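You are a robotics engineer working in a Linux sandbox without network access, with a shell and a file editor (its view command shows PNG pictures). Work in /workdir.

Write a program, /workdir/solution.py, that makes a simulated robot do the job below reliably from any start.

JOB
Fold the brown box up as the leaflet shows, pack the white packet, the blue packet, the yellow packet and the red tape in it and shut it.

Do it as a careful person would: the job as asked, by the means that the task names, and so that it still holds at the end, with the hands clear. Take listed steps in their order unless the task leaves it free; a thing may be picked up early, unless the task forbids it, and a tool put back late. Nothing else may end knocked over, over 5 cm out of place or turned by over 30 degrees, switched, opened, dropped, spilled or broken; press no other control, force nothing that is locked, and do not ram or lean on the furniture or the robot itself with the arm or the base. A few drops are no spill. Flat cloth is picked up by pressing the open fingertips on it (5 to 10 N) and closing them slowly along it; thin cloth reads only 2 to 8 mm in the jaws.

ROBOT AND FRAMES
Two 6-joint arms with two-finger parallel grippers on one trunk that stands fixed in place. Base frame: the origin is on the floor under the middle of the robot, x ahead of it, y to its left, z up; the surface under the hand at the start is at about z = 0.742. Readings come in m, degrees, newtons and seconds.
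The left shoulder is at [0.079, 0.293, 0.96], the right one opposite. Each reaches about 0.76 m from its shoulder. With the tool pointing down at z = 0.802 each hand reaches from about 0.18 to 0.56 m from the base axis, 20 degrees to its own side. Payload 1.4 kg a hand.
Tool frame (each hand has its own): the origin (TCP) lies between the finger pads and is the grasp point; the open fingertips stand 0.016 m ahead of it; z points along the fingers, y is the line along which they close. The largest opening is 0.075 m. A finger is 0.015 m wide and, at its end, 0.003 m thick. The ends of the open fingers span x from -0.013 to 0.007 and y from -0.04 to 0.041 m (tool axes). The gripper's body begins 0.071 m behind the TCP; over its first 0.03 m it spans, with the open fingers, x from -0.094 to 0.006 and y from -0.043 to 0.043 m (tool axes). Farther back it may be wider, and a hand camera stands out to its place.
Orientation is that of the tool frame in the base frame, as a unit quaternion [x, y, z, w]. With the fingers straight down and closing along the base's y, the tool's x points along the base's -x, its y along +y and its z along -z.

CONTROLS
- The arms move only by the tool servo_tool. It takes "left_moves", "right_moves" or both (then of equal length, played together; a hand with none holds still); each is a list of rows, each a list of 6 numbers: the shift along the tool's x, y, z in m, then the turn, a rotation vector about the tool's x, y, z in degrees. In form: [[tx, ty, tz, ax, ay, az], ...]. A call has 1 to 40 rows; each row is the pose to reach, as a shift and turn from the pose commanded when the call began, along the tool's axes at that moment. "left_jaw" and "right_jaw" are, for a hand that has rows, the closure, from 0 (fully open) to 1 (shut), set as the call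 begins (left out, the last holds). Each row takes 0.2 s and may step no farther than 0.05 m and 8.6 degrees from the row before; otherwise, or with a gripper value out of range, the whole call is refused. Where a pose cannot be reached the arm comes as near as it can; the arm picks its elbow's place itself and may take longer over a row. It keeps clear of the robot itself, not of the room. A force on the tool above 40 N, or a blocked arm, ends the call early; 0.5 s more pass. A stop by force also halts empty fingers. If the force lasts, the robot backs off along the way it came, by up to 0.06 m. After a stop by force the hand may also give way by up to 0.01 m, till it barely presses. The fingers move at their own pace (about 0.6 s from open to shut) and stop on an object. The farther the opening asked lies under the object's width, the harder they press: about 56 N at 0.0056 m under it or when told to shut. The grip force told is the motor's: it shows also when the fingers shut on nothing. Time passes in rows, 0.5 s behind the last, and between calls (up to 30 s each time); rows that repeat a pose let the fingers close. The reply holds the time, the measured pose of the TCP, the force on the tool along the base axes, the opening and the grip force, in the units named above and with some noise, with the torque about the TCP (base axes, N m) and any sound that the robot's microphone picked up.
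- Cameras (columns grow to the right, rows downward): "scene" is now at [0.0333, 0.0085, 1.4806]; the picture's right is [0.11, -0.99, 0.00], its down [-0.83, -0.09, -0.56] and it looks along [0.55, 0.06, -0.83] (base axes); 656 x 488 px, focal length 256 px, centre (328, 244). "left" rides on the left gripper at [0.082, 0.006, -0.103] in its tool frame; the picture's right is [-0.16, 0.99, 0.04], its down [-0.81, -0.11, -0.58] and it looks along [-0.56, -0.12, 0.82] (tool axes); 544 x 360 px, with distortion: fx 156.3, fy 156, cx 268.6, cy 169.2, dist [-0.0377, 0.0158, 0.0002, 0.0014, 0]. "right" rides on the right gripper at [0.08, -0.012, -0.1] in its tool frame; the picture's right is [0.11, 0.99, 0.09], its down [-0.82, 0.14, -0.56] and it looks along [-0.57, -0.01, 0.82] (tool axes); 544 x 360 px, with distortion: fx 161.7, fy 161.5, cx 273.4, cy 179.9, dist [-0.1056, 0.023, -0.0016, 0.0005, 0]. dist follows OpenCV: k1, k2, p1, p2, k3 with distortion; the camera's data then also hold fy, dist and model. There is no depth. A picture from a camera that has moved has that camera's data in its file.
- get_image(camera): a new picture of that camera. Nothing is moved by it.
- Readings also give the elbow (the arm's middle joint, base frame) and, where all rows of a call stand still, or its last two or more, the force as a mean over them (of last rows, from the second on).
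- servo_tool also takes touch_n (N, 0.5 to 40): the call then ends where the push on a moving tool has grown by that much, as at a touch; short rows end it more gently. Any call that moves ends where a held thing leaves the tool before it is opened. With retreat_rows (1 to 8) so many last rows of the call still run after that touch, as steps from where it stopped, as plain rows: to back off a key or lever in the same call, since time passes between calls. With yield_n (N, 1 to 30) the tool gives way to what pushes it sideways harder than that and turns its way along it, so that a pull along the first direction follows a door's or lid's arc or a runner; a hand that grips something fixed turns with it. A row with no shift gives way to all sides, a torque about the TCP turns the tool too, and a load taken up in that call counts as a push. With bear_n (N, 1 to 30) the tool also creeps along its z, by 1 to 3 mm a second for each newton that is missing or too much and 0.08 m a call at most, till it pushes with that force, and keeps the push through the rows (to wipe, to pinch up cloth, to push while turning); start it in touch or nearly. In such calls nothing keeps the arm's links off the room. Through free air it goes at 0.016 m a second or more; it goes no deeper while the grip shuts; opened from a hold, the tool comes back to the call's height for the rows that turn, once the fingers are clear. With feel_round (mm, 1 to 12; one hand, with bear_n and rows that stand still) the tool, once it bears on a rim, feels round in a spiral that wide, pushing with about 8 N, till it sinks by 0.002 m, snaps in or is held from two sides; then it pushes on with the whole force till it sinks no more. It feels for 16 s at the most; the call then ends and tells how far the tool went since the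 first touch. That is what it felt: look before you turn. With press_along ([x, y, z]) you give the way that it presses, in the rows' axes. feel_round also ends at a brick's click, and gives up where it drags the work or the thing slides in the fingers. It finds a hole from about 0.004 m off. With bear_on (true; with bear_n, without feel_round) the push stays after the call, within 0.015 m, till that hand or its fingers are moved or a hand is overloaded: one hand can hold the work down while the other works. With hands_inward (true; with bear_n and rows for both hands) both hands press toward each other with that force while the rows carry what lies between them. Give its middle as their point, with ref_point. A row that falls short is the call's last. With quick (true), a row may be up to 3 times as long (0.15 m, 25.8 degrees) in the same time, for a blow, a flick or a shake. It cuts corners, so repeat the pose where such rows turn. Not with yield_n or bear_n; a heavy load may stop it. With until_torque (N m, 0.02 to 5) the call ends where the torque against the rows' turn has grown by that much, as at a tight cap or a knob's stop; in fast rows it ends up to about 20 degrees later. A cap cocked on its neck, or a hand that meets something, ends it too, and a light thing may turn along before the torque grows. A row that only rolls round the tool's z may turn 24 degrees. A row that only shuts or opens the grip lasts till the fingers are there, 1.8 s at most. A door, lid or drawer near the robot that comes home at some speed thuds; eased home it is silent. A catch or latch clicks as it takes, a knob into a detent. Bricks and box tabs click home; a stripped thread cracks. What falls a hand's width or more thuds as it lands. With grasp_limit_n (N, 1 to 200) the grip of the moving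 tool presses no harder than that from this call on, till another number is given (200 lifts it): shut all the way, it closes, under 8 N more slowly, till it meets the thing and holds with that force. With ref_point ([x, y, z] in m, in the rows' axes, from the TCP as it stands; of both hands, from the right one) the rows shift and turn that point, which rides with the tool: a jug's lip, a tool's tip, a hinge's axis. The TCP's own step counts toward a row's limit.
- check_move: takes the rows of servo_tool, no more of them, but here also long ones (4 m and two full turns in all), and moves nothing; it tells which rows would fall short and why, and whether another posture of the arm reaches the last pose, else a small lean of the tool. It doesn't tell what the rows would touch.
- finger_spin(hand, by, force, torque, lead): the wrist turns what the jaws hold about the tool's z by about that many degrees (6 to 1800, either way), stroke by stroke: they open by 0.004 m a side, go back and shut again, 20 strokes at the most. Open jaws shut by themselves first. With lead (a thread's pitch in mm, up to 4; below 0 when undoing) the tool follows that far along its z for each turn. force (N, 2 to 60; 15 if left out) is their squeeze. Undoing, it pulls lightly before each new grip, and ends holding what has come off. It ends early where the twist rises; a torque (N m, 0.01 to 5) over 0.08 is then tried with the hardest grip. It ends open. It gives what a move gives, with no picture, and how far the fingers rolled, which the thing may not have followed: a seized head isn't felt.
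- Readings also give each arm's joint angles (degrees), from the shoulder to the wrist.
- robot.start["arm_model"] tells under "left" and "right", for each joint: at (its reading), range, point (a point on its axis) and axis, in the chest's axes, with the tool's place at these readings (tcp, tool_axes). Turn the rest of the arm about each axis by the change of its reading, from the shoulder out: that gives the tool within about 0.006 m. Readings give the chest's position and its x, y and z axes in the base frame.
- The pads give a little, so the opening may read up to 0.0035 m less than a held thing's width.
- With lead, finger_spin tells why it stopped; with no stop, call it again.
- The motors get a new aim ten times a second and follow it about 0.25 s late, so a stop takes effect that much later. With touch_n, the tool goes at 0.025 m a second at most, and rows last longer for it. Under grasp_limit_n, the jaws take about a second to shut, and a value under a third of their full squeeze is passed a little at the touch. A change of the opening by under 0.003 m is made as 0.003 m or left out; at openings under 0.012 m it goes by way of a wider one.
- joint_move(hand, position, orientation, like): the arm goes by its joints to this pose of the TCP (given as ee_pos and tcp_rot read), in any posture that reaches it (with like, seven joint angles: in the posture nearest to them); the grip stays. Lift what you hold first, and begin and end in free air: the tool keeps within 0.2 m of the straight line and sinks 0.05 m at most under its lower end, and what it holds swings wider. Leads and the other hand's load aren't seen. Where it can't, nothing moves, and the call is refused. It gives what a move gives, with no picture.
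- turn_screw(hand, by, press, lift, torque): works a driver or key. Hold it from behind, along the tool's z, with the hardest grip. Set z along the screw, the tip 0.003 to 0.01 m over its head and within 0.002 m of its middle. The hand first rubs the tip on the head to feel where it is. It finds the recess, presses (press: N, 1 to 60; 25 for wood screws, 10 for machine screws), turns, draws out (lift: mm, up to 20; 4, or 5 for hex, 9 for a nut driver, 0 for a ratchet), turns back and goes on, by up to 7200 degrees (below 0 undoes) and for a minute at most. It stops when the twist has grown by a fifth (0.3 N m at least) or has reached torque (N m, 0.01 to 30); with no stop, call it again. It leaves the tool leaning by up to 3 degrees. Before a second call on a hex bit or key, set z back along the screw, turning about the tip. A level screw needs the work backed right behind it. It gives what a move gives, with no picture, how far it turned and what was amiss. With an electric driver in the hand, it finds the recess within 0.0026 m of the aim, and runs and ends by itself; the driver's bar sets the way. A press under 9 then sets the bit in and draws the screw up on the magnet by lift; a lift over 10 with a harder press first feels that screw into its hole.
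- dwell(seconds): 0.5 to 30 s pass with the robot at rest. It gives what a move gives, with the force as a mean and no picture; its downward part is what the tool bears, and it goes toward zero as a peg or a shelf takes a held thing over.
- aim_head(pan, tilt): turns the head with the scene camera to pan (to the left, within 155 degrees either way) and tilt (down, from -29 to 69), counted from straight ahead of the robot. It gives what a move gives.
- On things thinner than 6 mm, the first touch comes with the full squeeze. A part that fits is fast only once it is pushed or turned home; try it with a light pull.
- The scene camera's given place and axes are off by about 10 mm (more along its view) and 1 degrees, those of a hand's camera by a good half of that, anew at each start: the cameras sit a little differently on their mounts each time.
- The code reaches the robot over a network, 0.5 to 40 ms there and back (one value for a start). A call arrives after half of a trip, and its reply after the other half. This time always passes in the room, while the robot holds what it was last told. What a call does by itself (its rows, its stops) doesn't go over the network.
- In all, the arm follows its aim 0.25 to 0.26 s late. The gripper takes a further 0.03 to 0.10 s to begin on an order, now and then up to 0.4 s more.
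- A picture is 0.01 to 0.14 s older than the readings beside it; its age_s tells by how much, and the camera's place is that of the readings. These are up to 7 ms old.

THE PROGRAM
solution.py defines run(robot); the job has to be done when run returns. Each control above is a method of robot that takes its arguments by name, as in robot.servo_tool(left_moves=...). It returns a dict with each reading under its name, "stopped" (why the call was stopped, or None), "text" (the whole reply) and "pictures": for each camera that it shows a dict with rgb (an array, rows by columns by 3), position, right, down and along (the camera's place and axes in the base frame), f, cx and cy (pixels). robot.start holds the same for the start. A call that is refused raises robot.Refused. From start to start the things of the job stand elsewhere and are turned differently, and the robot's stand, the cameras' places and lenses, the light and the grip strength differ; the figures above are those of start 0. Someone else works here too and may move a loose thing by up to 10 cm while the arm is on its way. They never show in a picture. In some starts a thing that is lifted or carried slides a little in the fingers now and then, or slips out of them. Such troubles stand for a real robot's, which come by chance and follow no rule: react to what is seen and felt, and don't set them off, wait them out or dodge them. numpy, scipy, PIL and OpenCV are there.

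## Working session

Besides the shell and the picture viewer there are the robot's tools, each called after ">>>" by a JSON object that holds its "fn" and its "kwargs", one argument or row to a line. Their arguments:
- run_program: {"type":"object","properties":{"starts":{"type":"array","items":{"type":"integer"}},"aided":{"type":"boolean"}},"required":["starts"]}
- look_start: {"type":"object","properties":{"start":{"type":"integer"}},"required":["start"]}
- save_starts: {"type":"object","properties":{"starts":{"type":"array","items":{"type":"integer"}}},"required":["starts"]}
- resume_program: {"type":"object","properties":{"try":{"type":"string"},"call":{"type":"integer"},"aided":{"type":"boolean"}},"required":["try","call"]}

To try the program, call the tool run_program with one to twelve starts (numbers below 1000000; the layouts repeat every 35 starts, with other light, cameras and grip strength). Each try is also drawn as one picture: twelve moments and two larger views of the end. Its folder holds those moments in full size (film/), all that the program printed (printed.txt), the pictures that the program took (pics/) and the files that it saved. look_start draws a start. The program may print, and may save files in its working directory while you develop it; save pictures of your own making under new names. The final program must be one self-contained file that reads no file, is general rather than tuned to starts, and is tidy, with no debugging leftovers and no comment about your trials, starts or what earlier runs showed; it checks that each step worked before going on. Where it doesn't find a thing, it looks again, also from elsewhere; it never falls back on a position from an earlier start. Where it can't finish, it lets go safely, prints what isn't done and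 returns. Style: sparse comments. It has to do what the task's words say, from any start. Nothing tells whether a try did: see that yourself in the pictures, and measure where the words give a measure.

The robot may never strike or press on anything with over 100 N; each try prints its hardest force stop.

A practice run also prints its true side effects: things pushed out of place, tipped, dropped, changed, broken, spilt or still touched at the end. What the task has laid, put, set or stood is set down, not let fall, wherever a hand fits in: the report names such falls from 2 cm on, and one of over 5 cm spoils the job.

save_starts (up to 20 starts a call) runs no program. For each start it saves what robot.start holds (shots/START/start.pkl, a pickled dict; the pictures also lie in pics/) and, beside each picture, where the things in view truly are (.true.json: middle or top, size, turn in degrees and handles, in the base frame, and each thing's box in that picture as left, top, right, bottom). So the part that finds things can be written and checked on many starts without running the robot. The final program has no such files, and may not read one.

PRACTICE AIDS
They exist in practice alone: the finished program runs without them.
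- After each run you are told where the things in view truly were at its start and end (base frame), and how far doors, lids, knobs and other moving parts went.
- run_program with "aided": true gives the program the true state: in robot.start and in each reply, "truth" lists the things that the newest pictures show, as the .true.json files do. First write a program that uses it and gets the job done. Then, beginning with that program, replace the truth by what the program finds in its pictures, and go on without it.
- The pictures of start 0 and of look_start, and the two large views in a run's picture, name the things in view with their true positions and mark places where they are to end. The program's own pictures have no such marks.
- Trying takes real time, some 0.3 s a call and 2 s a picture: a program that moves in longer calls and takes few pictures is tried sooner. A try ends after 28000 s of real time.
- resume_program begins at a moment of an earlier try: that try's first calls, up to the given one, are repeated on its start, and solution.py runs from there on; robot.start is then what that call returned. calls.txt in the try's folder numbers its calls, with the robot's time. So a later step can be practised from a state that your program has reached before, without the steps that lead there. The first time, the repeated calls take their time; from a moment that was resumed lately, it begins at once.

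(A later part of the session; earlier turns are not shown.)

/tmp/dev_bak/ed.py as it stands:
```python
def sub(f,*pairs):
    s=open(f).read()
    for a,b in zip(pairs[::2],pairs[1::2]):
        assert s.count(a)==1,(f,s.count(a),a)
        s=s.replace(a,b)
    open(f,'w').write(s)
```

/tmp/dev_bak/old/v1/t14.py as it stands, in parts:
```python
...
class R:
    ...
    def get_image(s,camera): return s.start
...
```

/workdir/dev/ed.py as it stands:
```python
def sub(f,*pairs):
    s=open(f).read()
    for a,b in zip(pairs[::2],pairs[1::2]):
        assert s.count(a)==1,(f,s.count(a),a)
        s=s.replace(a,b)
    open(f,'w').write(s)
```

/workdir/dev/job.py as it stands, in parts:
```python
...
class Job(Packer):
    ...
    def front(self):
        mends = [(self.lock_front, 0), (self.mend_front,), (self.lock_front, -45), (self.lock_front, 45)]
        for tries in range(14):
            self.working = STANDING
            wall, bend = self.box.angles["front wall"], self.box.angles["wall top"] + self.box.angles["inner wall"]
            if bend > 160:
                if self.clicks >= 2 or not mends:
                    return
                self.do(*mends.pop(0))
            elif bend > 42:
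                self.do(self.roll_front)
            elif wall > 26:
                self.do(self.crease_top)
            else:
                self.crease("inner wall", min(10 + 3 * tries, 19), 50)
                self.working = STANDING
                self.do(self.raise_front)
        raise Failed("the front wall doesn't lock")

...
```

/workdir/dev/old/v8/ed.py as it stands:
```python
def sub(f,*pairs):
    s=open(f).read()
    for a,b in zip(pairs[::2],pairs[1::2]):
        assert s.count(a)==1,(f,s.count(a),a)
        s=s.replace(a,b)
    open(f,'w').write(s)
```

View /workdir/view/a.png

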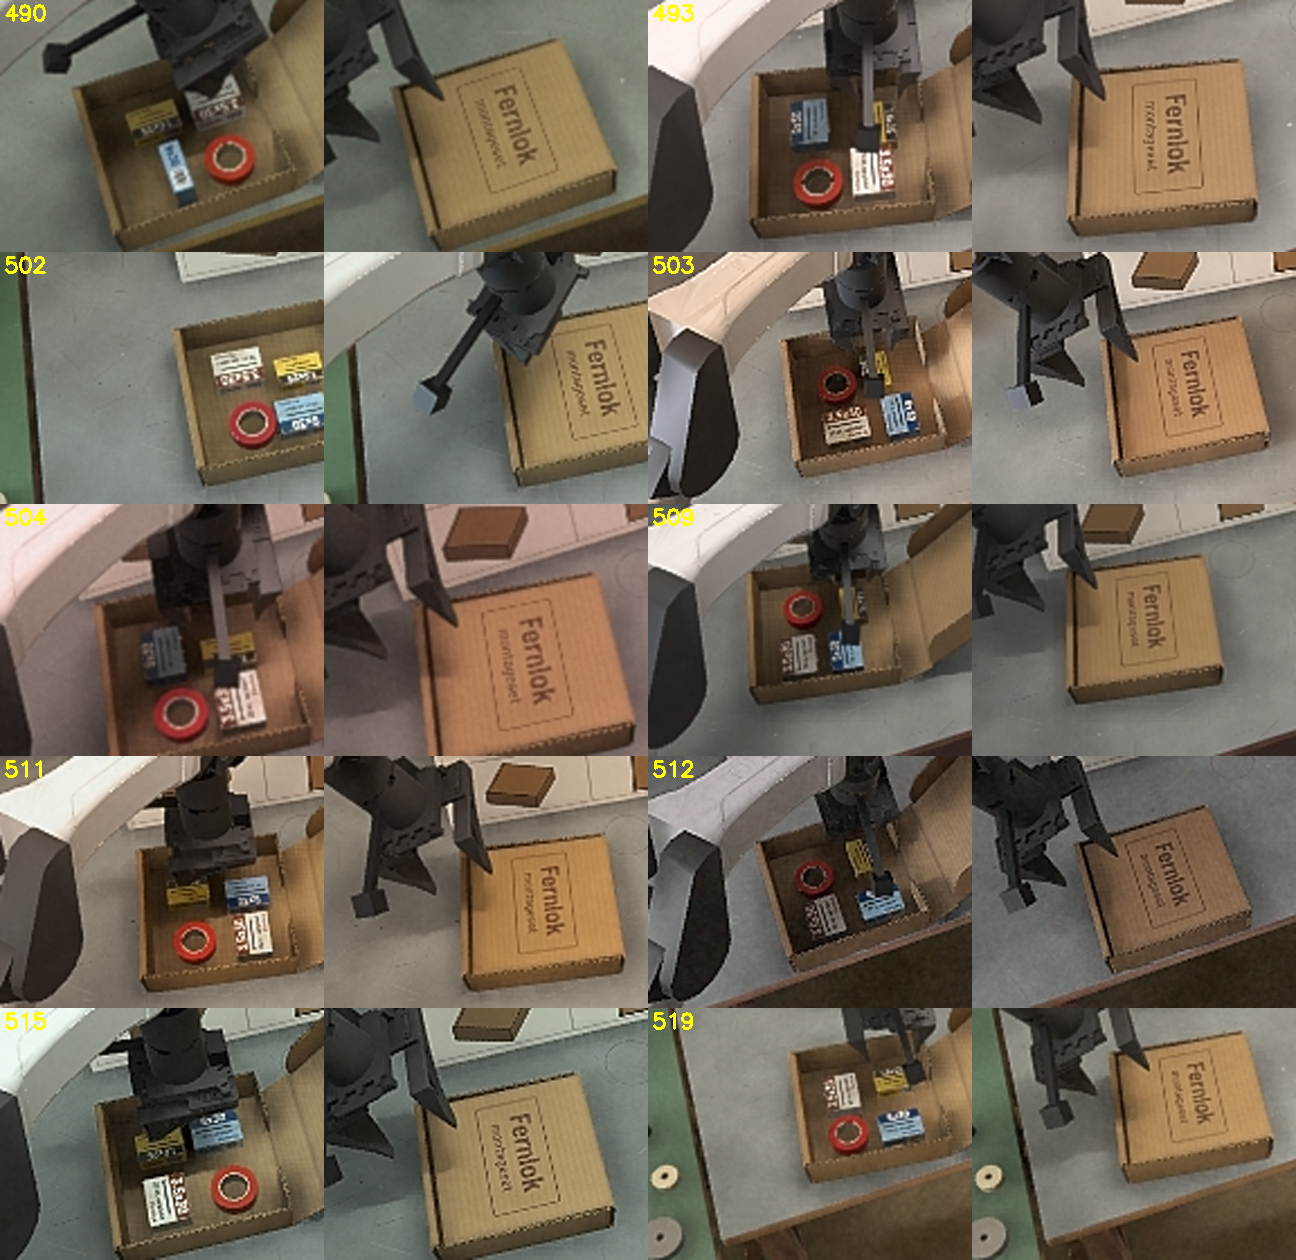

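```bash
cd /workdir; sed -n 1,14p dev/fold.py; sed -n 175,285p dev/fold.py
```

```text
from watch import *

# ---------------------------------------------------------------- folding

SIDES = ("left side", "right side")
FRONT = family("front wall") | {"left front ear", "right front ear"}
COVER = ("back wall", "lid", "flap")
CREASED = {"front wall": 10, "wall top": 51, "inner wall": 8}
NUDGED = {"left front ear": 125, "right front ear": 125}
# The inner fingertip's way (mm out from the front crease and up), the hand's tilt, the inner wall's bend, and newtons in and down.
ROLL = ((-27, 66, -44, 60, 3, 1), (-30, 61, -35, 70, 2, 3), (-32, 56, -24, 82, 2, 5), (-32.5, 50, -17, 94, 1, 7), (-32.5, 42, -10, 110, 1, 7),
        (-32.5, 33, 0, 125, 1, 6), (-32.5, 23, 0, 136, 0, 5), (-32.5, 13, 0, 145, 0, 4))
SPRING = 0.6  # the share of its bend that a crease keeps

        self.go(arm, *way.path[2:-2], speed=0.04)
        self.dwell(7); self.say('held', way)
        self.go(arm, *way.path[-2:])
        self.leave(pin.arm, pin.path[0])
        self.park(pin.arm)
        self.watch({"front wall": 42})

    def crease_top(self):
        """Clamps the wall's top flat with the inner wall and tilts both, so that the first of its two creases gives first."""
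        def clamp(way, bend, load=0.0):
            wall, bend = np.interp(bend, (-50, 0, 42), (86, 36, 2)), max(bend, 0)
            box = self.box.bent({"front wall": wall, "wall top": 0.85 * bend, "inner wall": 0.15 * bend, **NUDGED})
            tip = turn(wall * UP)[:2, :2] @ [np.interp(bend, (40, 100), (46, 49)), CARD / 2]
            press = np.interp(bend, (50, 80), (25, 20)) * load
            return way.at(tip, wall + bend - 90, np.interp(bend, (0, 40, 100), (3, 6, 3)), press, 0.2, 0.4 * load).but(box=box)

        def loose(way, box, angle, height):
            crease = apply(invert(way.hinge) @ box.frames["wall top"], PANELS["wall top"].hinge[:3, 3])[1:] / MM
            return way.at(crease + turn(angle * UP)[:2, :2] @ [height, 18], angle - 90, 30).but(box=box)

        def path(way):
            start, end = loose(way, self.box, slope, -5), loose(way, self.box.bent(CREASED), 72, 8)
            return [start.backed(0.08), start, *(clamp(way, bend, bend > 0) for bend in (36 - slope, 0, 42, 80, 88 + way.tilt)), end, end.backed(0.07)]

        slope = self.box.angles["front wall"] + self.box.crease("inner wall")[2] / 2
        ways = self.straddles("front wall", (0, -12, 12, -26, 26, -42, 42), (0, -10, 10, -20, 20, -28, 28), (5,))
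        way = first(self.ranked(ways, path, STANDING), "the inner wall")
        yield way

        arm = way.arm
        self.park(self.other(arm))
        self.travel(arm, way.path[0])
        self.go(arm, way.path[1])
        self.settle(arm, arm.goal); self.say('around', way)
        self.go(arm, way.path[2], jaws={arm: 0}, grasp_limit_n=200, wait=3); self.say('clamp', way)
        self.go(arm, *(clamp(way, bend, np.clip(bend / 14, 0, 1)) for bend in np.linspace(36 - slope, 42, 16)), jaws=None, wait=6); self.say('flat', way)
        if (arm.pose - arm.goal)[2, 3] > 0.01:
            raise Setback("the front wall doesn't go down")
        self.go(arm, *(clamp(way, bend, 1) for bend in np.linspace(34, 88 + way.tilt, 18)), jaws=None); self.say('bend', way)
        self.dwell(8); self.say('held', way)
        self.go(arm, *(clamp(way, 70 + (18 + way.tilt) * load, load) for load in np.linspace(0.85, 0.2, 6)), jaws=None); self.say('back', way)
        self.go(arm, clamp(way, 75).but(opening=0.02), wait=3)
        self.go(arm, *way.path[-2:])
        self.watch(CREASED)

    def roll_front(self):
        """One finger stands the front wall up and backs it, the other turns the inner wall down."""
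        def path(way):
            start = self.behind(way, wall, 40, 75).shifted(0.008 * way.hinge[:3, 1])
            stances = [self.behind(way, bend, 40, 75) for bend in np.linspace(wall, 86, 7)]
            stances += [self.behind(way, 86, 40, opening) for opening in (69, 63, 57, 51, 45)]
            for *tip, tilt, bend, drag, press in ROLL:
                box = self.box.bent({"front wall": 90, "wall top": min(0.8 * bend, 90), "inner wall": max(0.2 * bend, bend - 90)})
                stances.append(way.at(tip, tilt, 38, press, drag=drag).but(box=box))
            return [start.shifted(0.06 * way.hinge[:3, 1] + 0.06 * UP), start, *stances, stances[-1].backed(0.07)]

        wall = self.box.angles["front wall"]
        ways = self.straddles("front wall", (0, -25, 25, -45), (0, -12, 12, -24), (-46,), [self.left])
        way, pin = first(self.pinned(self.ranked(ways, path, FRONT | {"floor"}), list(product((0, 35), (0, 20))), 22), "the front wall")
        yield way, pin

        arm, self.clicks = way.arm, 0
        self.park(pin.arm)
        self.travel(arm, way.path[0])
        self.land(pin.arm, pin.path[0], pin.path[-1])
        self.go(arm, way.path[1], grasp_limit_n=200)
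        for stance in way.path[2:14]:
            self.insist(arm, stance, 11, "the front wall"); self.say('lift', way)
        for stance in way.path[14:-1]:
            self.go(arm, stance, speed=0.03, wait=2); self.say('roll', way)
            if (arm.pose - arm.goal)[2, 3] > 0.02:
                raise Setback("the inner wall jams")
        self.insist(arm, stance, 13, "the inner wall"); self.say('more', way)
        self.box = self.box.bent(STANDING)
        self.squeeze_front(way)
        self.leave(pin.arm, pin.path[0])
        self.park(arm)
        self.watch(STANDING)

    def squeeze_front(self, way):
        """Presses the walls' feet together, then rubs the inner wall down so that its tabs enter their slots."""
        def around(height, opening=0, press=0):
            return way.at((-8.5, height), 0, 10, press, 0.5).but(opening=opening * MM)

        arm = way.arm
        self.go(arm, around(12), grasp_limit_n=200, wait=5); self.say('squeezed', way)
        for limit in (12, 9, 7, 5):
            self.go(arm, around(8, 0, 8), grasp_limit_n=limit, wait=5); self.say('eased', way)
        self.go(arm, around(6), jaws=None)
        self.go(arm, around(6, 30), grasp_limit_n=200, wait=3); self.say('open', way)
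        self.lift_off(arm, around(6, 30).backed(0.07))

    def mend_front(self):
        """Squeezes the standing front walls once more."""
        def path(way):
            return [way.at((-20, 12), 0, 32).backed(distance) for distance in (0.07, 0)]

        way = first(self.ranked(self.straddles("front wall", (0, -25, 25), (0, -12, 12, -24, 24)), path, FRONT | {"floor"}), "the front wall")
        yield way

        self.park(self.other(way.arm))
        self.travel(way.arm, way.path[0])
        self.go(way.arm, way.path[1])
        self.squeeze_front(way)
        self.watch(STANDING)

    def lock_front(self, along):
        """Presses the tabs home, with the fingertips' edge across the wall's top."""
        def path(way):
            stance = Stance(frame(apply(self.box.pose, np.array([along, -92, 55]) * MM), way.axes), 0, -28 * UP)
            return [stance.shifted(0.035 * UP), stance]
```

```bash
cd /workdir/runs; for s in 491 497; do echo == $s; grep -A22 " roll_front" 107_start$s/log.txt | cut -c1-170 | tail -19; grep -n "top=" 107_start$s/log.txt | tail -3 | cut -c1-170; done
```

```text
== 491
  386 roll -32,41,5,30: l -2,-82,35 e-2,0,-9 F2,-2,4 o38.5 | LFe=94 Ls=90 RFe=94 Rs=90 fw=91 in=21 top=92
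  387 roll -32,38,6,31: l -1,-83,35 e-1,-0,-4 F1,-2,4 o38.4 | in=24 top=94
  388 roll -37,30,1,29: l -2,-78,30 e-2,5,-3 F0,-0,4 o38.4 | LFe=93 RFe=93 in=26 top=98
  389 roll -35,25,3,24: l -2,-80,24 e-2,3,1 F0,0,5 o38.4 | in=32
  390 roll -36,11,3,11: l -2,-80,11 e-2,3,-2 F-1,1,4 o39.0 | LFe=92 RFe=92 fw=90 in=45
  391 more -36,11,3,11: l -2,-80,11 e-2,3,-2 F-1,2,4 o39.0 | LFe=91
  392 squeezed -8,12,0,12: l -1,-92,12 e-1,1,-0 F-5,2,3 o8.5 | box427,-55/172 LFe=90 Ls=88 RFe=90 Rs=88 in=110 top=70
  393 eased -8,11,1,11: l -2,-93,11 e-2,0,3 F-4,2,11 o9.0 | in=107 top=73
  394 eased -8,11,1,11: l -1,-92,11 e-1,1,3 F0,0,9 o9.1 |
  395 eased -8,11,1,11: l -1,-93,11 e-1,0,3 F1,-0,7 o9.3 | Ls=89 Rs=89 in=103 top=77
  396 eased -8,11,1,11: l -1,-93,11 e-1,0,3 F1,-1,7 o9.3 |
  398 open -17,7,13,7: l -0,-94,7 e-0,-1,1 F1,-0,0 o30.2 | in=100 top=79
  404 see2 0.76 fw=87/90?5 top=74/79 in=108/100 Ls=90/89
  406 see3 0.65 fw=88/90 top=74/79 in=108/100! Ls=81/89!
406 lock_front 0 l(-5,0,90)1.0
  # 413 servo_tool  ['heard: click, click']
  413 ridge: l 2,-90,51 e2,2,-4 F0,1,26 | in=87 top=92
  414 ridge: l 2,-91,49 e2,1,-6 F2,-1,29 | Ls=90 Rs=90 in=85 top=94
  417 see2 0.78
104:  406 see3 0.65 fw=88/90 top=74/79 in=108/100! Ls=81/89!
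107:  413 ridge: l 2,-90,51 e2,2,-4 F0,1,26 | in=87 top=92
108:  414 ridge: l 2,-91,49 e2,1,-6 F2,-1,29 | Ls=90 Rs=90 in=85 top=94
== 497
  367 roll -31,43,6,33: l 1,-83,38 e1,-0,-6 F1,-1,5 o38.6 | Ls=90 RFe=94 Rs=90 in=21 top=92
  368 roll -34,36,4,30: l 1,-80,33 e1,3,-6 F2,-0,4 o38.6 | RFe=93 in=24 top=97
  369 roll -35,31,1,30: l 0,-78,30 e0,5,-3 F2,-2,4 o36.2 | LFe=92 RFe=92 fw=90 in=30 top=98
  370 roll -37,19,2,19: l -1,-78,19 e-1,5,-4 F-1,1,3 o38.9 | LFe=91 in=39
  371 roll -36,12,3,12: l -1,-79,12 e-1,4,-1 F0,1,3 o39.2 | RFe=91 in=46
  376 more -33,7,5,7: l -1,-81,7 e-1,2,-6 F-2,6,-3 o37.3 | LFe=90 RFe=90 fw=88 in=49 top=96
  377 squeezed -6,8,2,8: l -0,-93,8 e-0,-0,-4 F-0,1,-1 o8.3 | Rs=89 fw=90 in=108 top=72
  378 eased -7,7,2,7: l -1,-92,7 e-1,1,-1 F-0,-0,7 o9.0 |
  379 eased -7,7,2,7: l -1,-93,7 e-1,0,-1 F0,-1,7 o9.1 | Rs=88 in=107 top=73
  380 eased -7,7,2,7: l -1,-93,7 e-1,1,-1 F1,-0,7 o9.3 | Rs=89 in=103 top=77
  381 eased -7,7,2,7: l -1,-93,7 e-1,1,-1 F2,1,6 o9.3 | top=78
  383 open -16,5,14,5: l 0,-94,5 e0,-1,-1 F1,-1,0 o30.2 | in=101
  389 see2 0.78 fw=87/90 top=85/78 in=103/101
389 lock_front 0 l(-5,0,90)1.0
  # 396 servo_tool  ['heard: click, click']
  396 ridge: l 1,-90,53 e1,2,-2 F1,0,27 | Rs=90 in=85 top=94
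  397 ridge: l 1,-92,51 e1,0,-4 F-0,1,31 |
  400 see2 0.80
400 drag  l(0,180,0,90)1.0 [ 417.1  -23.  -179.2]
97:  381 eased -7,7,2,7: l -1,-93,7 e-1,1,-1 F2,1,6 o9.3 | top=78
99:  389 see2 0.78 fw=87/90 top=85/78 in=103/101
102:  396 ridge: l 1,-90,53 e1,2,-2 F1,0,27 | Rs=90 in=85 top=94
```

```bash
cd /workdir/runs; for s in 492 495 499 500 524 496; do echo == $s; grep -n "click\|lock_front\|mend_front\|[|].* top=" 107_start$s/log.txt | tail -6 | sed 's/:.*|/ |/' | cut -c1-130; done; sed -n 285,303p ../dev/fold.py
```

```text
== 492
95 | Ls=88 Rs=88 in=24 top=75
96 | LFe=93 Ls=90 RFe=93 Rs=90 in=25 top=98
100 | Ls=88 Rs=88 in=107 top=73
101 | top=74
104 | Ls=89 Rs=89 in=100 top=80
105:  # 393 servo_tool  ['heard: click, click']
== 495
85 | box417,-83/165 Ls=89 RBe=88 Rs=88 fw=90 in=108 top=70
88:357 mend_front l(-25,0,0,0)1.0
90 | in=109 top=71
91 | in=105 top=75
92:  # 363 servo_tool  ['heard: click, click']
93 | Rs=89 in=100 top=80
== 499
117 | LFe=90 Ls=88 RFe=90 Rs=88 in=109 top=71
118 | Ls=89 Rs=89 in=104 top=76
119 | top=77
120 | in=103 top=78
121:  # 444 servo_tool  ['heard: click, click']
122 | in=100 top=80
== 500
165 | Ls=85 RFe=97 Rs=85 in=44 top=59
166 | LFe=90 Ls=90 RFe=90 Rs=90 fw=88 in=43 top=96
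169 | Ls=89 Rs=89 fw=90 in=112 top=68
170 | in=101 top=80
171:  # 632 servo_tool  ['heard: click, click']
172 | in=100 top=81
== 524
115 | box387,-169/-177 LFe=98 Ls=88 Rs=89 in=27 top=75
116 | LFe=93 Ls=90 RFe=93 Rs=91 in=35 top=98
119 | box387,-168/-177 LFe=90 Ls=88 RFe=90 Rs=88 in=109 top=71
120 | in=108 top=72
122:  # 438 servo_tool  ['heard: click, click']
123 | Ls=89 Rs=89 in=100 top=80
== 496
129 | in=107 top=73
130 | in=106 top=74
131 | Rs=89 in=100 top=80
135:487 lock_front 0 r(-5,0,-90)1.0
136:  # 491 servo_tool  ['heard: click, click']
137 | Rs=90 in=85 top=94
            return [stance.shifted(0.035 * UP), stance]

        ways = [way for arm in self.arms for way in self.squared(arm, (-5, -15, -25), spins=(90, -90))]
        way = first(self.ranked(ways, path, FRONT), "the front wall's top")
        yield way

        self.park(self.other(way.arm))
        self.land(way.arm, *way.path); self.say('ridge', way.arm)
        self.go(way.arm, way.path[1].but(push=-31 * UP), wait=20); self.say('ridge', way.arm)
        self.leave(way.arm, way.path[0])
        self.watch(STANDING)

    def raise_back(self):
        """Draws the back wall up by the taut lid, so that its crease gives first, and then pushes both over."""
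        def bent(total):
            lid = max(total - 90, min(total / 4, 10))
            return self.box.bent({"back wall": total - lid, "lid": lid, "flap": np.interp(total, (30, 80), (70, 50))})

        def pull(way):
```

```bash
cd /workdir/dev; cat > e_.py <<'EOF'
from ed import sub
sub('job.py','''(self.lock_front, 45)]
        for tries''','''(self.lock_front, 45)]
        pressed = False
        for tries''','''                if self.clicks >= 2 or not mends:
                    return
''','''                if self.clicks >= 2 and pressed or not mends:
                    return
                pressed = self.lock_front in mends[0]
''')
EOF
python3 e_.py; cat > ../solution.py <<'EOF'
import numpy as np
def run(robot):
    def show(tag):
        p=robot.get_image(camera='scene')['pictures']['scene']; a=np.asarray(p['rgb']); print(tag,'%.0f %.2f'%(a.mean(),(a.min(2)>250).mean()))
    a=np.asarray(robot.start['pictures']['scene']['rgb']); print('start %.0f %.2f'%(a.mean(),(a.min(2)>250).mean()))
    for pan,tilt in ((-15,60),(0,10),(-15,60),(0,69),(90,30),(-15,40),(-15,60)):
        robot.aim_head(pan=pan,tilt=tilt); show((pan,tilt))
    raise SystemExit(1)
EOF
```

```text
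(no output)
```

>>> {"fn": "run_program", "kwargs": {
  "starts": [218]
}}

```text
start 218: the program crashed; ended at 11 s after 14 calls; force stops 0; side effects: none; picture: runs/111_start218/film.png
truly, at the start (base frame, m): brown box middle [0.487, -0.079, 0.742], turned 177.0 degrees; white packet middle [0.372, 0.233, 0.751], turned -66.0 degrees; brown box inside top [0.487, -0.081, 0.743], turned 177.0 degrees; blue packet middle [0.368, 0.155, 0.751], turned -19.0 degrees; yellow packet middle [0.555, 0.274, 0.75], turned 45.0 degrees; red tape middle [0.577, 0.193, 0.75], turned -51.0 degrees; brown box right side middle [0.37, -0.072, 0.742], turned to 0.0 degrees (shut 90.0, open 0.0); brown box right front ear middle [0.378, 0.05, 0.742], turned to -0.0 degrees (shut 90.0, open 0.0); brown box right back ear middle [0.364, -0.194, 0.742], turned to 0.0 degrees (shut 90.0, open 0.0); large buffing wheel middle [0.311, 0.354, 0.747], turned -104.0 degrees; small buffing wheel middle [0.4, 0.339, 0.747], turned -54.0 degrees; medium buffing wheel middle [0.211, 0.359, 0.747], turned -81.0 degrees; oil bottle middle [0.449, 0.413, 0.778], turned -90.0 degrees; brown box front wall middle [0.495, 0.043, 0.742], turned to -0.0 degrees (shut 90.0, open 0.0); brown box back wall middle [0.48, -0.201, 0.742], turned to -0.0 degrees (shut 90.0, open 0.0); brown box wall top middle [0.496, 0.072, 0.742], turned to -0.0 degrees (shut 90.0, open 0.0)
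truly, at the end (base frame, m): brown box middle [0.487, -0.079, 0.742], turned 177.0 degrees; white packet middle [0.372, 0.233, 0.751], turned -66.0 degrees; brown box inside top [0.487, -0.081, 0.743], turned 177.0 degrees; blue packet middle [0.368, 0.155, 0.751], turned -19.0 degrees; yellow packet middle [0.555, 0.274, 0.75], turned 45.0 degrees; red tape middle [0.577, 0.193, 0.75], turned -51.0 degrees; brown box right side middle [0.37, -0.072, 0.742], turned to 0.0 degrees (shut 90.0, open 0.0); brown box right front ear middle [0.378, 0.05, 0.742], turned to -0.0 degrees (shut 90.0, open 0.0); brown box right back ear middle [0.364, -0.194, 0.742], turned to 0.0 degrees (shut 90.0, open 0.0); large buffing wheel middle [0.311, 0.354, 0.747], turned -104.0 degrees; small buffing wheel middle [0.4, 0.339, 0.747], turned -54.0 degrees; medium buffing wheel middle [0.211, 0.359, 0.747], turned -81.0 degrees; oil bottle middle [0.449, 0.413, 0.778], turned -90.0 degrees; brown box front wall middle [0.495, 0.043, 0.742], turned to -0.0 degrees (shut 90.0, open 0.0); brown box back wall middle [0.48, -0.201, 0.742], turned to -0.0 degrees (shut 90.0, open 0.0); brown box wall top middle [0.496, 0.072, 0.742], turned to -0.0 degrees (shut 90.0, open 0.0)
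truly, parts that move: brown box right side turns from 90 (shut) to 0 (open) degrees: 0 at the start, 0 to 0 on the way, 0 at the end; brown box right front ear turns from 90 (shut) to 0 (open) degrees: -0 at the start, -0 to -0 on the way, -0 at the end; brown box right back ear turns from 90 (shut) to 0 (open) degrees: 0 at the start, 0 to 0 on the way, 0 at the end; brown box front wall turns from 90 (shut) to 0 (open) degrees: -0 at the start, -0 to -0 on the way, -0 at the end; brown box back wall turns from 90 (shut) to 0 (open) degrees: -0 at the start, -0 to -0 on the way, -0 at the end; brown box wall top turns from 90 (shut) to 0 (open) degrees: -0 at the start, -0 to -0 on the way, -0 at the end
start 219 0.53
(-15, 60) 220 0.53
(0, 10) 252 0.84
(-15, 60) 220 0.53
(0, 69) 217 0.52
(90, 30) 217 0.40
(-15, 40) 233 0.71
(-15, 60) 220 0.53
```

```bash
cd /workdir; cp dev/old/final_110.py solution.py; rm -f view/a.png; python3 - <<'EOF'
import cv2,glob,numpy as np
fs=sorted(glob.glob('/workdir/runs/111_start218/pics/*scene.png'))
ims=[cv2.resize(cv2.imread(f),None,fx=.5,fy=.5,interpolation=cv2.INTER_AREA) for f in fs]
cv2.imwrite('/workdir/view/a.png',np.vstack([np.hstack(ims[:4]),np.hstack(ims[4:8])]))
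R=[]
for f in glob.glob('/workdir/shots/*/pics/*scene.png')+glob.glob('/workdir/runs/1*/pics/000_scene.png'):
    R.append((f.split('/')[3][-4:],*[round(float(cv2.imread(f.replace('scene',c)).mean())) for c in('scene','left','right')]))
for k in (1,2,3): R.sort(key=lambda r:r[k]); print(len(R),R[:3],R[len(R)//2],R[-6:])
EOF
```

```text
128 [('t268', 88, 83, 88), ('300', 89, 89, 83), ('6', 91, 116, 92)] ('t262', 110, 97, 92) [('11', 141, 89, 114), ('310', 142, 123, 122), ('t154', 145, 88, 106), ('323', 150, 125, 131), ('t218', 219, 109, 109), ('t218', 219, 109, 109)]
128 [('t223', 94, 43, 105), ('t260', 112, 62, 105), ('t512', 96, 65, 93)] ('t278', 115, 101, 103) [('t272', 100, 129, 95), ('t226', 106, 130, 120), ('t241', 114, 130, 125), ('28', 125, 131, 125), ('t503', 119, 140, 100), ('305', 127, 141, 134)]
128 [('358', 99, 86, 68), ('t159', 103, 89, 74), ('9', 108, 87, 75)] ('t169', 112, 101, 97) [('t241', 114, 130, 125), ('28', 125, 131, 125), ('12', 126, 117, 129), ('323', 150, 125, 131), ('305', 127, 141, 134), ('32', 117, 114, 143)]
```

View /workdir/view/a.png

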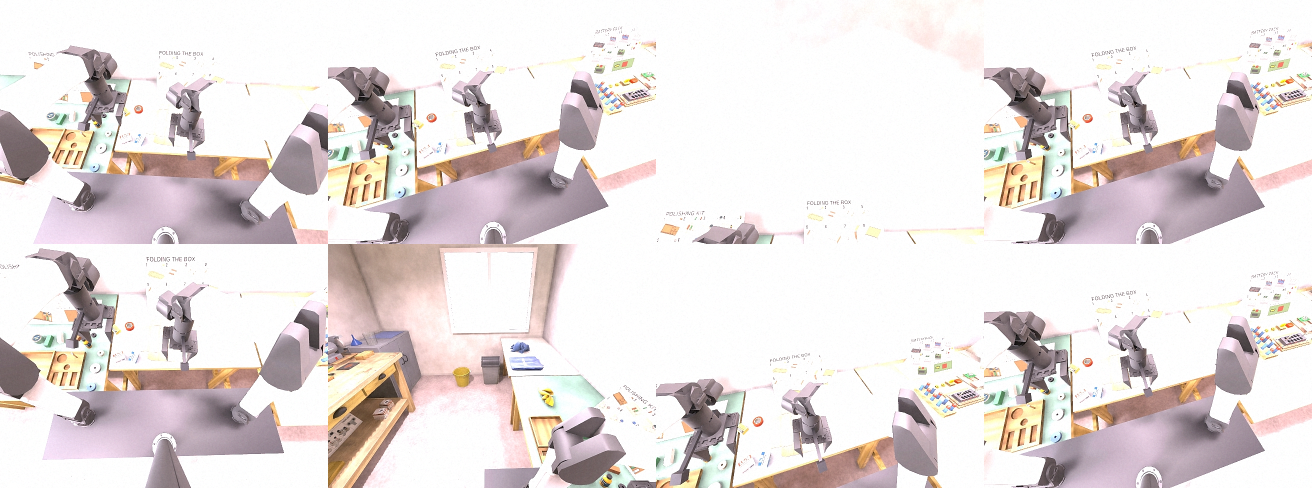

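```bash
cd /workdir/dev; cat track.py; grep -n "watch(.*still\|evidence(\|\.look(" fold.py pack.py job.py | cut -c1-170
```

```text
from vis import *

# ---------------------------------------------------------------- following the box

NAMES = list(PANELS)


def blank_edges():
    """Points along the panels' edges with their directions, their panels and whether they lie on a crease."""
    rows = []
    for k, (name, panel) in enumerate(PANELS.items()):
        points, ways = rim(panel.outline, 6)
        creases = np.abs(apply(invert(panel.hinge), points * MM)[:, 1]) < 0.1 * MM * (k > 0)
        own = np.all([child.outside(points) > 0.1 for child in PANELS.values() if child.parent == name] + [points[:, 2] == 0], 0)
        points[(points[:, 1] < -204) & (np.abs(np.abs(points[:, 0]) - 50) < 17), 1] -= 3  # the tabs
        rows.append(np.c_[points * MM, ways, k + 0 * creases, creases][own])
    rows = np.vstack(rows)
    return rows[:, :3], rows[:, 3:6], rows[:, 6].astype(int), rows[:, 7] > 0


RIMS, RIM_WAYS, OWNERS, CREASES = blank_edges()
LINES = np.array([np.resize(panel.lines, (7, 3)) for panel in PANELS.values()], np.float32)
BORDERS = [np.vstack([np.linspace(a, b, int(np.linalg.norm(b - a) / 40) + 1, False) for a, b in zip(line, np.roll(line, -1, 0))])
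           for line in (np.pad(panel.outline, ((0, 0), (0, 1))) for panel in PANELS.values())]


def edges(view, box, thickness=CARD):
    """The pixels and normals of the box's edge points, and how long a stretch of the picture each stands for."""
    frames = np.float32(invert(view.pose) @ np.array([box.frames[name] for name in PANELS]))
    axes, origins = frames[:, :3, :3], frames[:, :3, 3]
    eyes = -np.einsum("ki,kij->kj", origins, axes)
    toward = eyes[OWNERS] - RIMS
    rim_seen = toward[:, 0] * RIM_WAYS[:, 1] > toward[:, 1] * RIM_WAYS[:, 0]
    face = np.sign(toward[:, 2]) * np.where(rim_seen & ~CREASES, -1, 1)
    points = np.einsum("nij,nj->ni", axes[OWNERS], np.float32(RIMS + face[:, None] * UP * thickness / 2 * MM)) + origins[OWNERS]
    rays = points @ axes
    panels, rows = np.nonzero((rays[..., 2] + eyes[:, None, 2]) * np.sign(eyes[:, None, 2]) < -0.002)
    hits = (eyes[panels, :2] - rays[panels, rows, :2] * (eyes[panels, 2] / rays[panels, rows, 2])[:, None]) / MM
    lines, pixels = LINES[panels], view.pixels(points)
    seen = (~CREASES | (np.array(list(box.angles.values()))[OWNERS] > 25)) & view.shows(points) & (sample(view.hidden, pixels) == 0)
    seen[rows[(lines[..., 0] * hits[:, :1] + lines[..., 1] * hits[:, 1:] + lines[..., 2]).max(1) < 1]] = False
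    along = view.pixels(points + np.einsum("nij,nj->ni", axes[OWNERS], np.float32(RIM_WAYS * MM))) - pixels
    return pixels, unit(along)[:, ::-1] * [-1, 1], seen * np.minimum(6 * np.hypot(*along.T) / view.shrink, 3)


def altered(box, names, change):
    """The box shifted (mm), turned about its middle and with some of its creases bent on (degrees)."""
    motion = frame([change[0] * MM, change[1] * MM, 0]) @ about(0.06 * EY, UP, change[2])
    return Carton(box.pose @ motion, {**box.angles, **{name: box.angles[name] + more for name, more in zip(names, change[3:])}})


def sharpness(view, box, name, found=1):
    """The inverse variance with which a picture tells a crease's angle."""
    pixels, normals, weights = edges(view, box, 0)
    rates = ((edges(view, altered(box, [name], [0, 0, 0, 1]), 0)[0] - pixels) * normals).sum(1) / view.shrink
    shares = weights * found * ~CREASES * np.isin(OWNERS, [NAMES.index(each) for each in family(name)])
    return shares @ (rates / (0.4 + 0.2 * weights)) ** 2 / (shares.sum() + 6)


def silhouette(view, borders, shrink=1):
    """The part of a picture that polygons, given in the camera's frame, cover."""
    mask = np.zeros(np.array(view.hidden.shape) // shrink, np.uint8)
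    points = np.vstack(borders)
    ahead = points[:, 2] > 0.4 * np.hypot(points[:, 0], points[:, 1])
    points[:, 2] = np.maximum(points[:, 2], 0.4 * np.hypot(points[:, 0], points[:, 1]))
    pixels, start = np.int32(16 * ((view.pixels(points) + 0.5) / shrink - 0.5)), 0
    for border in borders:
        if ahead[start:start + len(border)].any():
            cv2.fillPoly(mask, [pixels[start:start + len(border)]], 1, shift=4)
        start += len(border)
    return mask


def box_borders(view, box):
    seen = invert(view.pose)
    return [apply(seen @ box.frames[name], border * MM) for name, border in zip(PANELS, BORDERS)]


def chroma(rgb):
    return -np.diff(np.log(rgb + 6), axis=-1)


def bare_table(view, table, shrink=1):
    """The part of a picture that shows the table before the leaflet."""
    tile = corners((0, 50), (0, 50), [0])[[0, 1, 3, 2]]
    tiles = corners(range(5, 350, 50), range(-400, 400, 50), [0])[:, None] + tile
    return silhouette(view, apply(invert(view.pose) @ table, tiles * MM), shrink) > 0


def tints(views, box, table):
    """The colours of the table and of the card as a camera sees them."""
    found = [], []
    for view in views:
        card = silhouette(view, box_borders(view, box)) > 0
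        for colours, mask in zip(found, (bare_table(view, table) & ~card, card)):
            colours.append(chroma(view.rgb[mask & (view.hidden == 0)]))
    return [np.median(np.vstack(colours), 0) for colours in found]


class Evidence:
    """What a picture says for and against the states that the box may be in."""

    def __init__(self, view, table, tint):
        self.view, self.tint, self.shrink = view, tint, view.shrink
        rgb, hidden = (cv2.resize(image, None, fx=1 / self.shrink, fy=1 / self.shrink, interpolation=cv2.INTER_AREA) for image in (view.rgb, view.hidden))
        axis = (tint[1] - tint[0]) / np.sum((tint[1] - tint[0]) ** 2)
        warmth, hue = np.moveaxis((chroma(rgb) - tint[0]) @ np.array([axis, axis[::-1] * [1, -1]]).T, -1, 0)
        card = np.clip(5 * np.minimum(warmth - 0.5, 0.25 + 0.25 * warmth - np.abs(hue)), -1, 1)
        card = np.where(card < 0, card, card * np.where(bare_table(view, table, self.shrink), 0.8, 0.1))
        self.cover = np.float32(card * np.clip(rgb.sum(2) / 60 - 0.5, 0, 1) * (hidden == 0))
        logs = cv2.GaussianBlur(np.log(rgb + 15), (0, 0), 0.8)
        dx, dy = (cv2.Sobel(logs, -1, *order, scale=0.125) for order in ((1, 0), (0, 1)))
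        self.grain = np.dstack([(dx * dx - dy * dy).sum(2), 2 * (dx * dy).sum(2)]) / ((dx * dx + dy * dy).sum(2, keepdims=True) + 0.004)
        self.roots = np.sqrt(view.rgb + 5)

    def across(self, pixels, normals):
        """From 1 where the picture has an edge with the given normal to -1 where it has one along it."""
        grain, (x, y) = sample(self.grain, (pixels + 0.5) / self.shrink - 0.5), np.moveaxis(normals, -1, 0)
        return grain[..., 0] * (x * x - y * y) + grain[..., 1] * 2 * x * y

    def matches(self, box):
        pixels, normals, weights = edges(self.view, box)
        return self.across(pixels, normals), weights

    def score(self, box, finely=True):
        score = 0.2 * np.vdot(self.cover, np.float32(silhouette(self.view, box_borders(self.view, box), self.shrink)))
        if finely:
            matches, weights = self.matches(box)
            score += (matches - np.where(CREASES, 0.25, 0.45)) @ weights
        return score

    def trace(self, box, reach):
        """The nearest edges in the picture."""
        pixels, normals, weights = edges(self.view, box)
        steps = np.arange(-reach * self.shrink - 2, reach * self.shrink + 2.1, 0.5)
        lines = pixels[:, None] + steps[:, None] * normals[:, None]
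        profile = sum(sample(self.roots, lines + k * self.shrink * normals[:, None, ::-1] * [1, -1]) for k in (-1, 0, 1)) / 3
        slope = np.linalg.norm(ndimage.gaussian_filter1d(profile, 1.4, axis=1, order=1), axis=2)
        peaks = (slope[:, 4:-4] >= slope[:, 3:-5]) & (slope[:, 4:-4] >= slope[:, 5:-3])
        peak = (peaks * slope[:, 4:-4] / (1 + (steps[4:-4] / reach / self.shrink) ** 2)).argmax(1)
        before, top, after = (slope[np.arange(len(peak)), peak + k] for k in (3, 4, 5))
        shift = steps[peak + 4] + 0.25 * np.clip((before - after) / (before - 2 * top + after - 1e-9), -2, 2)
        return pixels + shift[:, None] * normals, normals, weights * peaks.any(1) * np.clip(top / 0.5 - 0.2, 0, 1) * np.where(CREASES, 0.3, 1)


class Fit:
    """A search for the state of the box that fits the pictures best."""

    def __init__(self, evidence, box):
        self.evidence, self.box, self.leads, self.agreed = evidence, box, {}, 0

    def score(self, box, finely=True):
        return sum(each.score(box, finely) for each in self.evidence)

    def slide(self, steps, finely=True):
        best = self.score(self.box, finely)
        for step in steps:
            changes = list(np.vstack([np.eye(3), -np.eye(3)]) * [step, step, step / 3])
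            for _ in range(40):
                for k, change in enumerate(changes):
                    box = altered(self.box, [], change)
                    if (score := self.score(box, finely)) > best:
                        best, self.box, changes = score, box, changes[k:] + changes[:k]
                        break
                else:
                    break

    def swing(self, name, back=None, reluctance=5):
        """Tries a crease at all its angles; another may bend back by as much."""
        low, high = (-50, 115) if "ear" in name else (-3, 108)
        changes = np.arange(-200, 200, 4.0)
        changes = changes[(changes == 0) | (np.abs(self.box.angles[name] + changes - (low + high) / 2) < (high - low) / 2)]
        if back:
            changes = changes[(changes == 0) | (np.abs(self.box.angles[back] - changes - 50) < 55)]
        boxes = [altered(self.box, [name, back][:1 + bool(back)], [0, 0, 0, change, -change]) for change in changes]
        scores = np.array([self.score(box) for box in boxes]) - reluctance * np.minimum(np.abs(changes) / 30, 1)
        self.box = boxes[scores.argmax()]
        if not back:
            self.leads[name] = scores.max() - scores[np.abs(changes - changes[scores.argmax()]) > 14].max()
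        return abs(changes[scores.argmax()]) > 6

    def refine(self, spreads):
        """Fits the pose and the angles to the edges; the spreads say how freely each angle may change."""
        names, start, count = list(spreads), self.box, 3 + len(spreads)
        stiffness = np.diag(np.r_[6, 6, 2, list(spreads.values()), [0.3] * 2 * len(self.evidence)] ** -2.0)
        state = np.zeros(len(stiffness))
        nearby = [altered(start, names, change) for change in np.eye(count)]
        slopes = [np.dstack([edges(each.view, box, 0)[0] for box in nearby]) - edges(each.view, start, 0)[0][..., None] for each in self.evidence]
        for reach in (2.5, 1.5, 1.5):
            rows = []
            for k, (each, slope) in enumerate(zip(self.evidence, slopes)):
                found, normals, weights = each.trace(self.box, reach)
                rates = np.c_[np.einsum("ni,nij->nj", normals, slope) / each.shrink, np.kron(np.eye(len(slopes))[k], normals)]
                misses = ((found - edges(each.view, self.box)[0]) * normals).sum(1) / each.shrink + rates[:, :count] @ state[:count]
                rows.append(np.c_[rates, misses, weights][weights > 0])
            rates, misses, weights = np.hsplit(np.vstack(rows), [-2, -1])
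            for _ in range(5):
                weighted = rates * weights / (1 + ((misses - rates @ state[:, None]) / (0.3 * reach)) ** 2)
                state = np.linalg.solve(weighted.T @ rates + stiffness, weighted.T @ misses[:, 0])
            self.box = altered(start, names, state[:count])

    def agreement(self):
        """For each panel: how much of its cut edges should show, and how much of that does."""
        matches, weights = np.hstack([each.matches(self.box) for each in self.evidence])
        owners, weights = np.tile(OWNERS, len(self.evidence)), weights * np.tile(~CREASES, len(self.evidence))
        return [np.bincount(owners, weights * share, len(PANELS)) for share in (1, matches > 0.4)]

    def doubt(self, name):
        """How many degrees a crease's angle may be off."""
        told = sum(sharpness(each.view, self.box, name, each.matches(self.box)[0] > 0.3) for each in self.evidence)
        return max((told + 1e-3) ** -0.5, 10 - self.leads.get(name, 10))

    def roam(self):
        """Searches far and wide."""
        boxes = [altered(self.box, [], change) for change in corners(range(-180, 181, 20), range(-240, 241, 20), range(-60, 61, 10))]
        self.box = max(boxes, key=lambda box: self.score(box, False))
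        return self

    def descend(self, names, steps):
        self.slide(steps, False)
        for _ in range(3):
            changed = [self.swing(name) for name in names]
            changed += [self.swing(PANELS[name].parent, name) for name in names if PANELS[name].parent in names and "ear" not in name and "wing" not in name]
            before = self.box.pose
            self.slide((4, 1.5))
            if gap(before, self.box.pose)[0] < 0.003 and (len(names) < 2 or not any(changed)):
                break
        return self.box, dict(self.leads)

    def run(self, names, fixed=()):
        """Fits the pose and the named creases, and others only where the pictures speak against them."""
        def spreads():
            return {name: 6 if name in self.leads else 0.6 for name, angle in self.box.angles.items()
                    if name in self.leads or abs(angle) > 4 and name not in fixed}

        ends = [Fit(self.evidence, self.box).descend(names, steps) for steps in ((), (16, 6))]
        self.box, self.leads = max(ends, key=lambda end: self.score(end[0]))
        self.refine(spreads())
        shown, found = self.agreement()
        for name, odd in zip(PANELS, found < 0.5 * shown - 4):
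            if odd and name not in names and abs(self.box.angles[name]) > 4 and not self.swing(name, reluctance=90 if name in fixed else 30):
                del self.leads[name]
        if len(self.leads) > len(names):
            self.refine(spreads())
        shown, found = self.agreement()
        self.agreed = found.sum() / (shown.sum() + 30)
        return self
fold.py:426:        self.watch({name: self.box.angles[name] for name in COVER}, still=True)
pack.py:98:        if name not in self.watch(still=True) and not self.setbacks:
job.py:36:            self.watch({name: self.box.angles[name] for name in self.working}, still=True)
```

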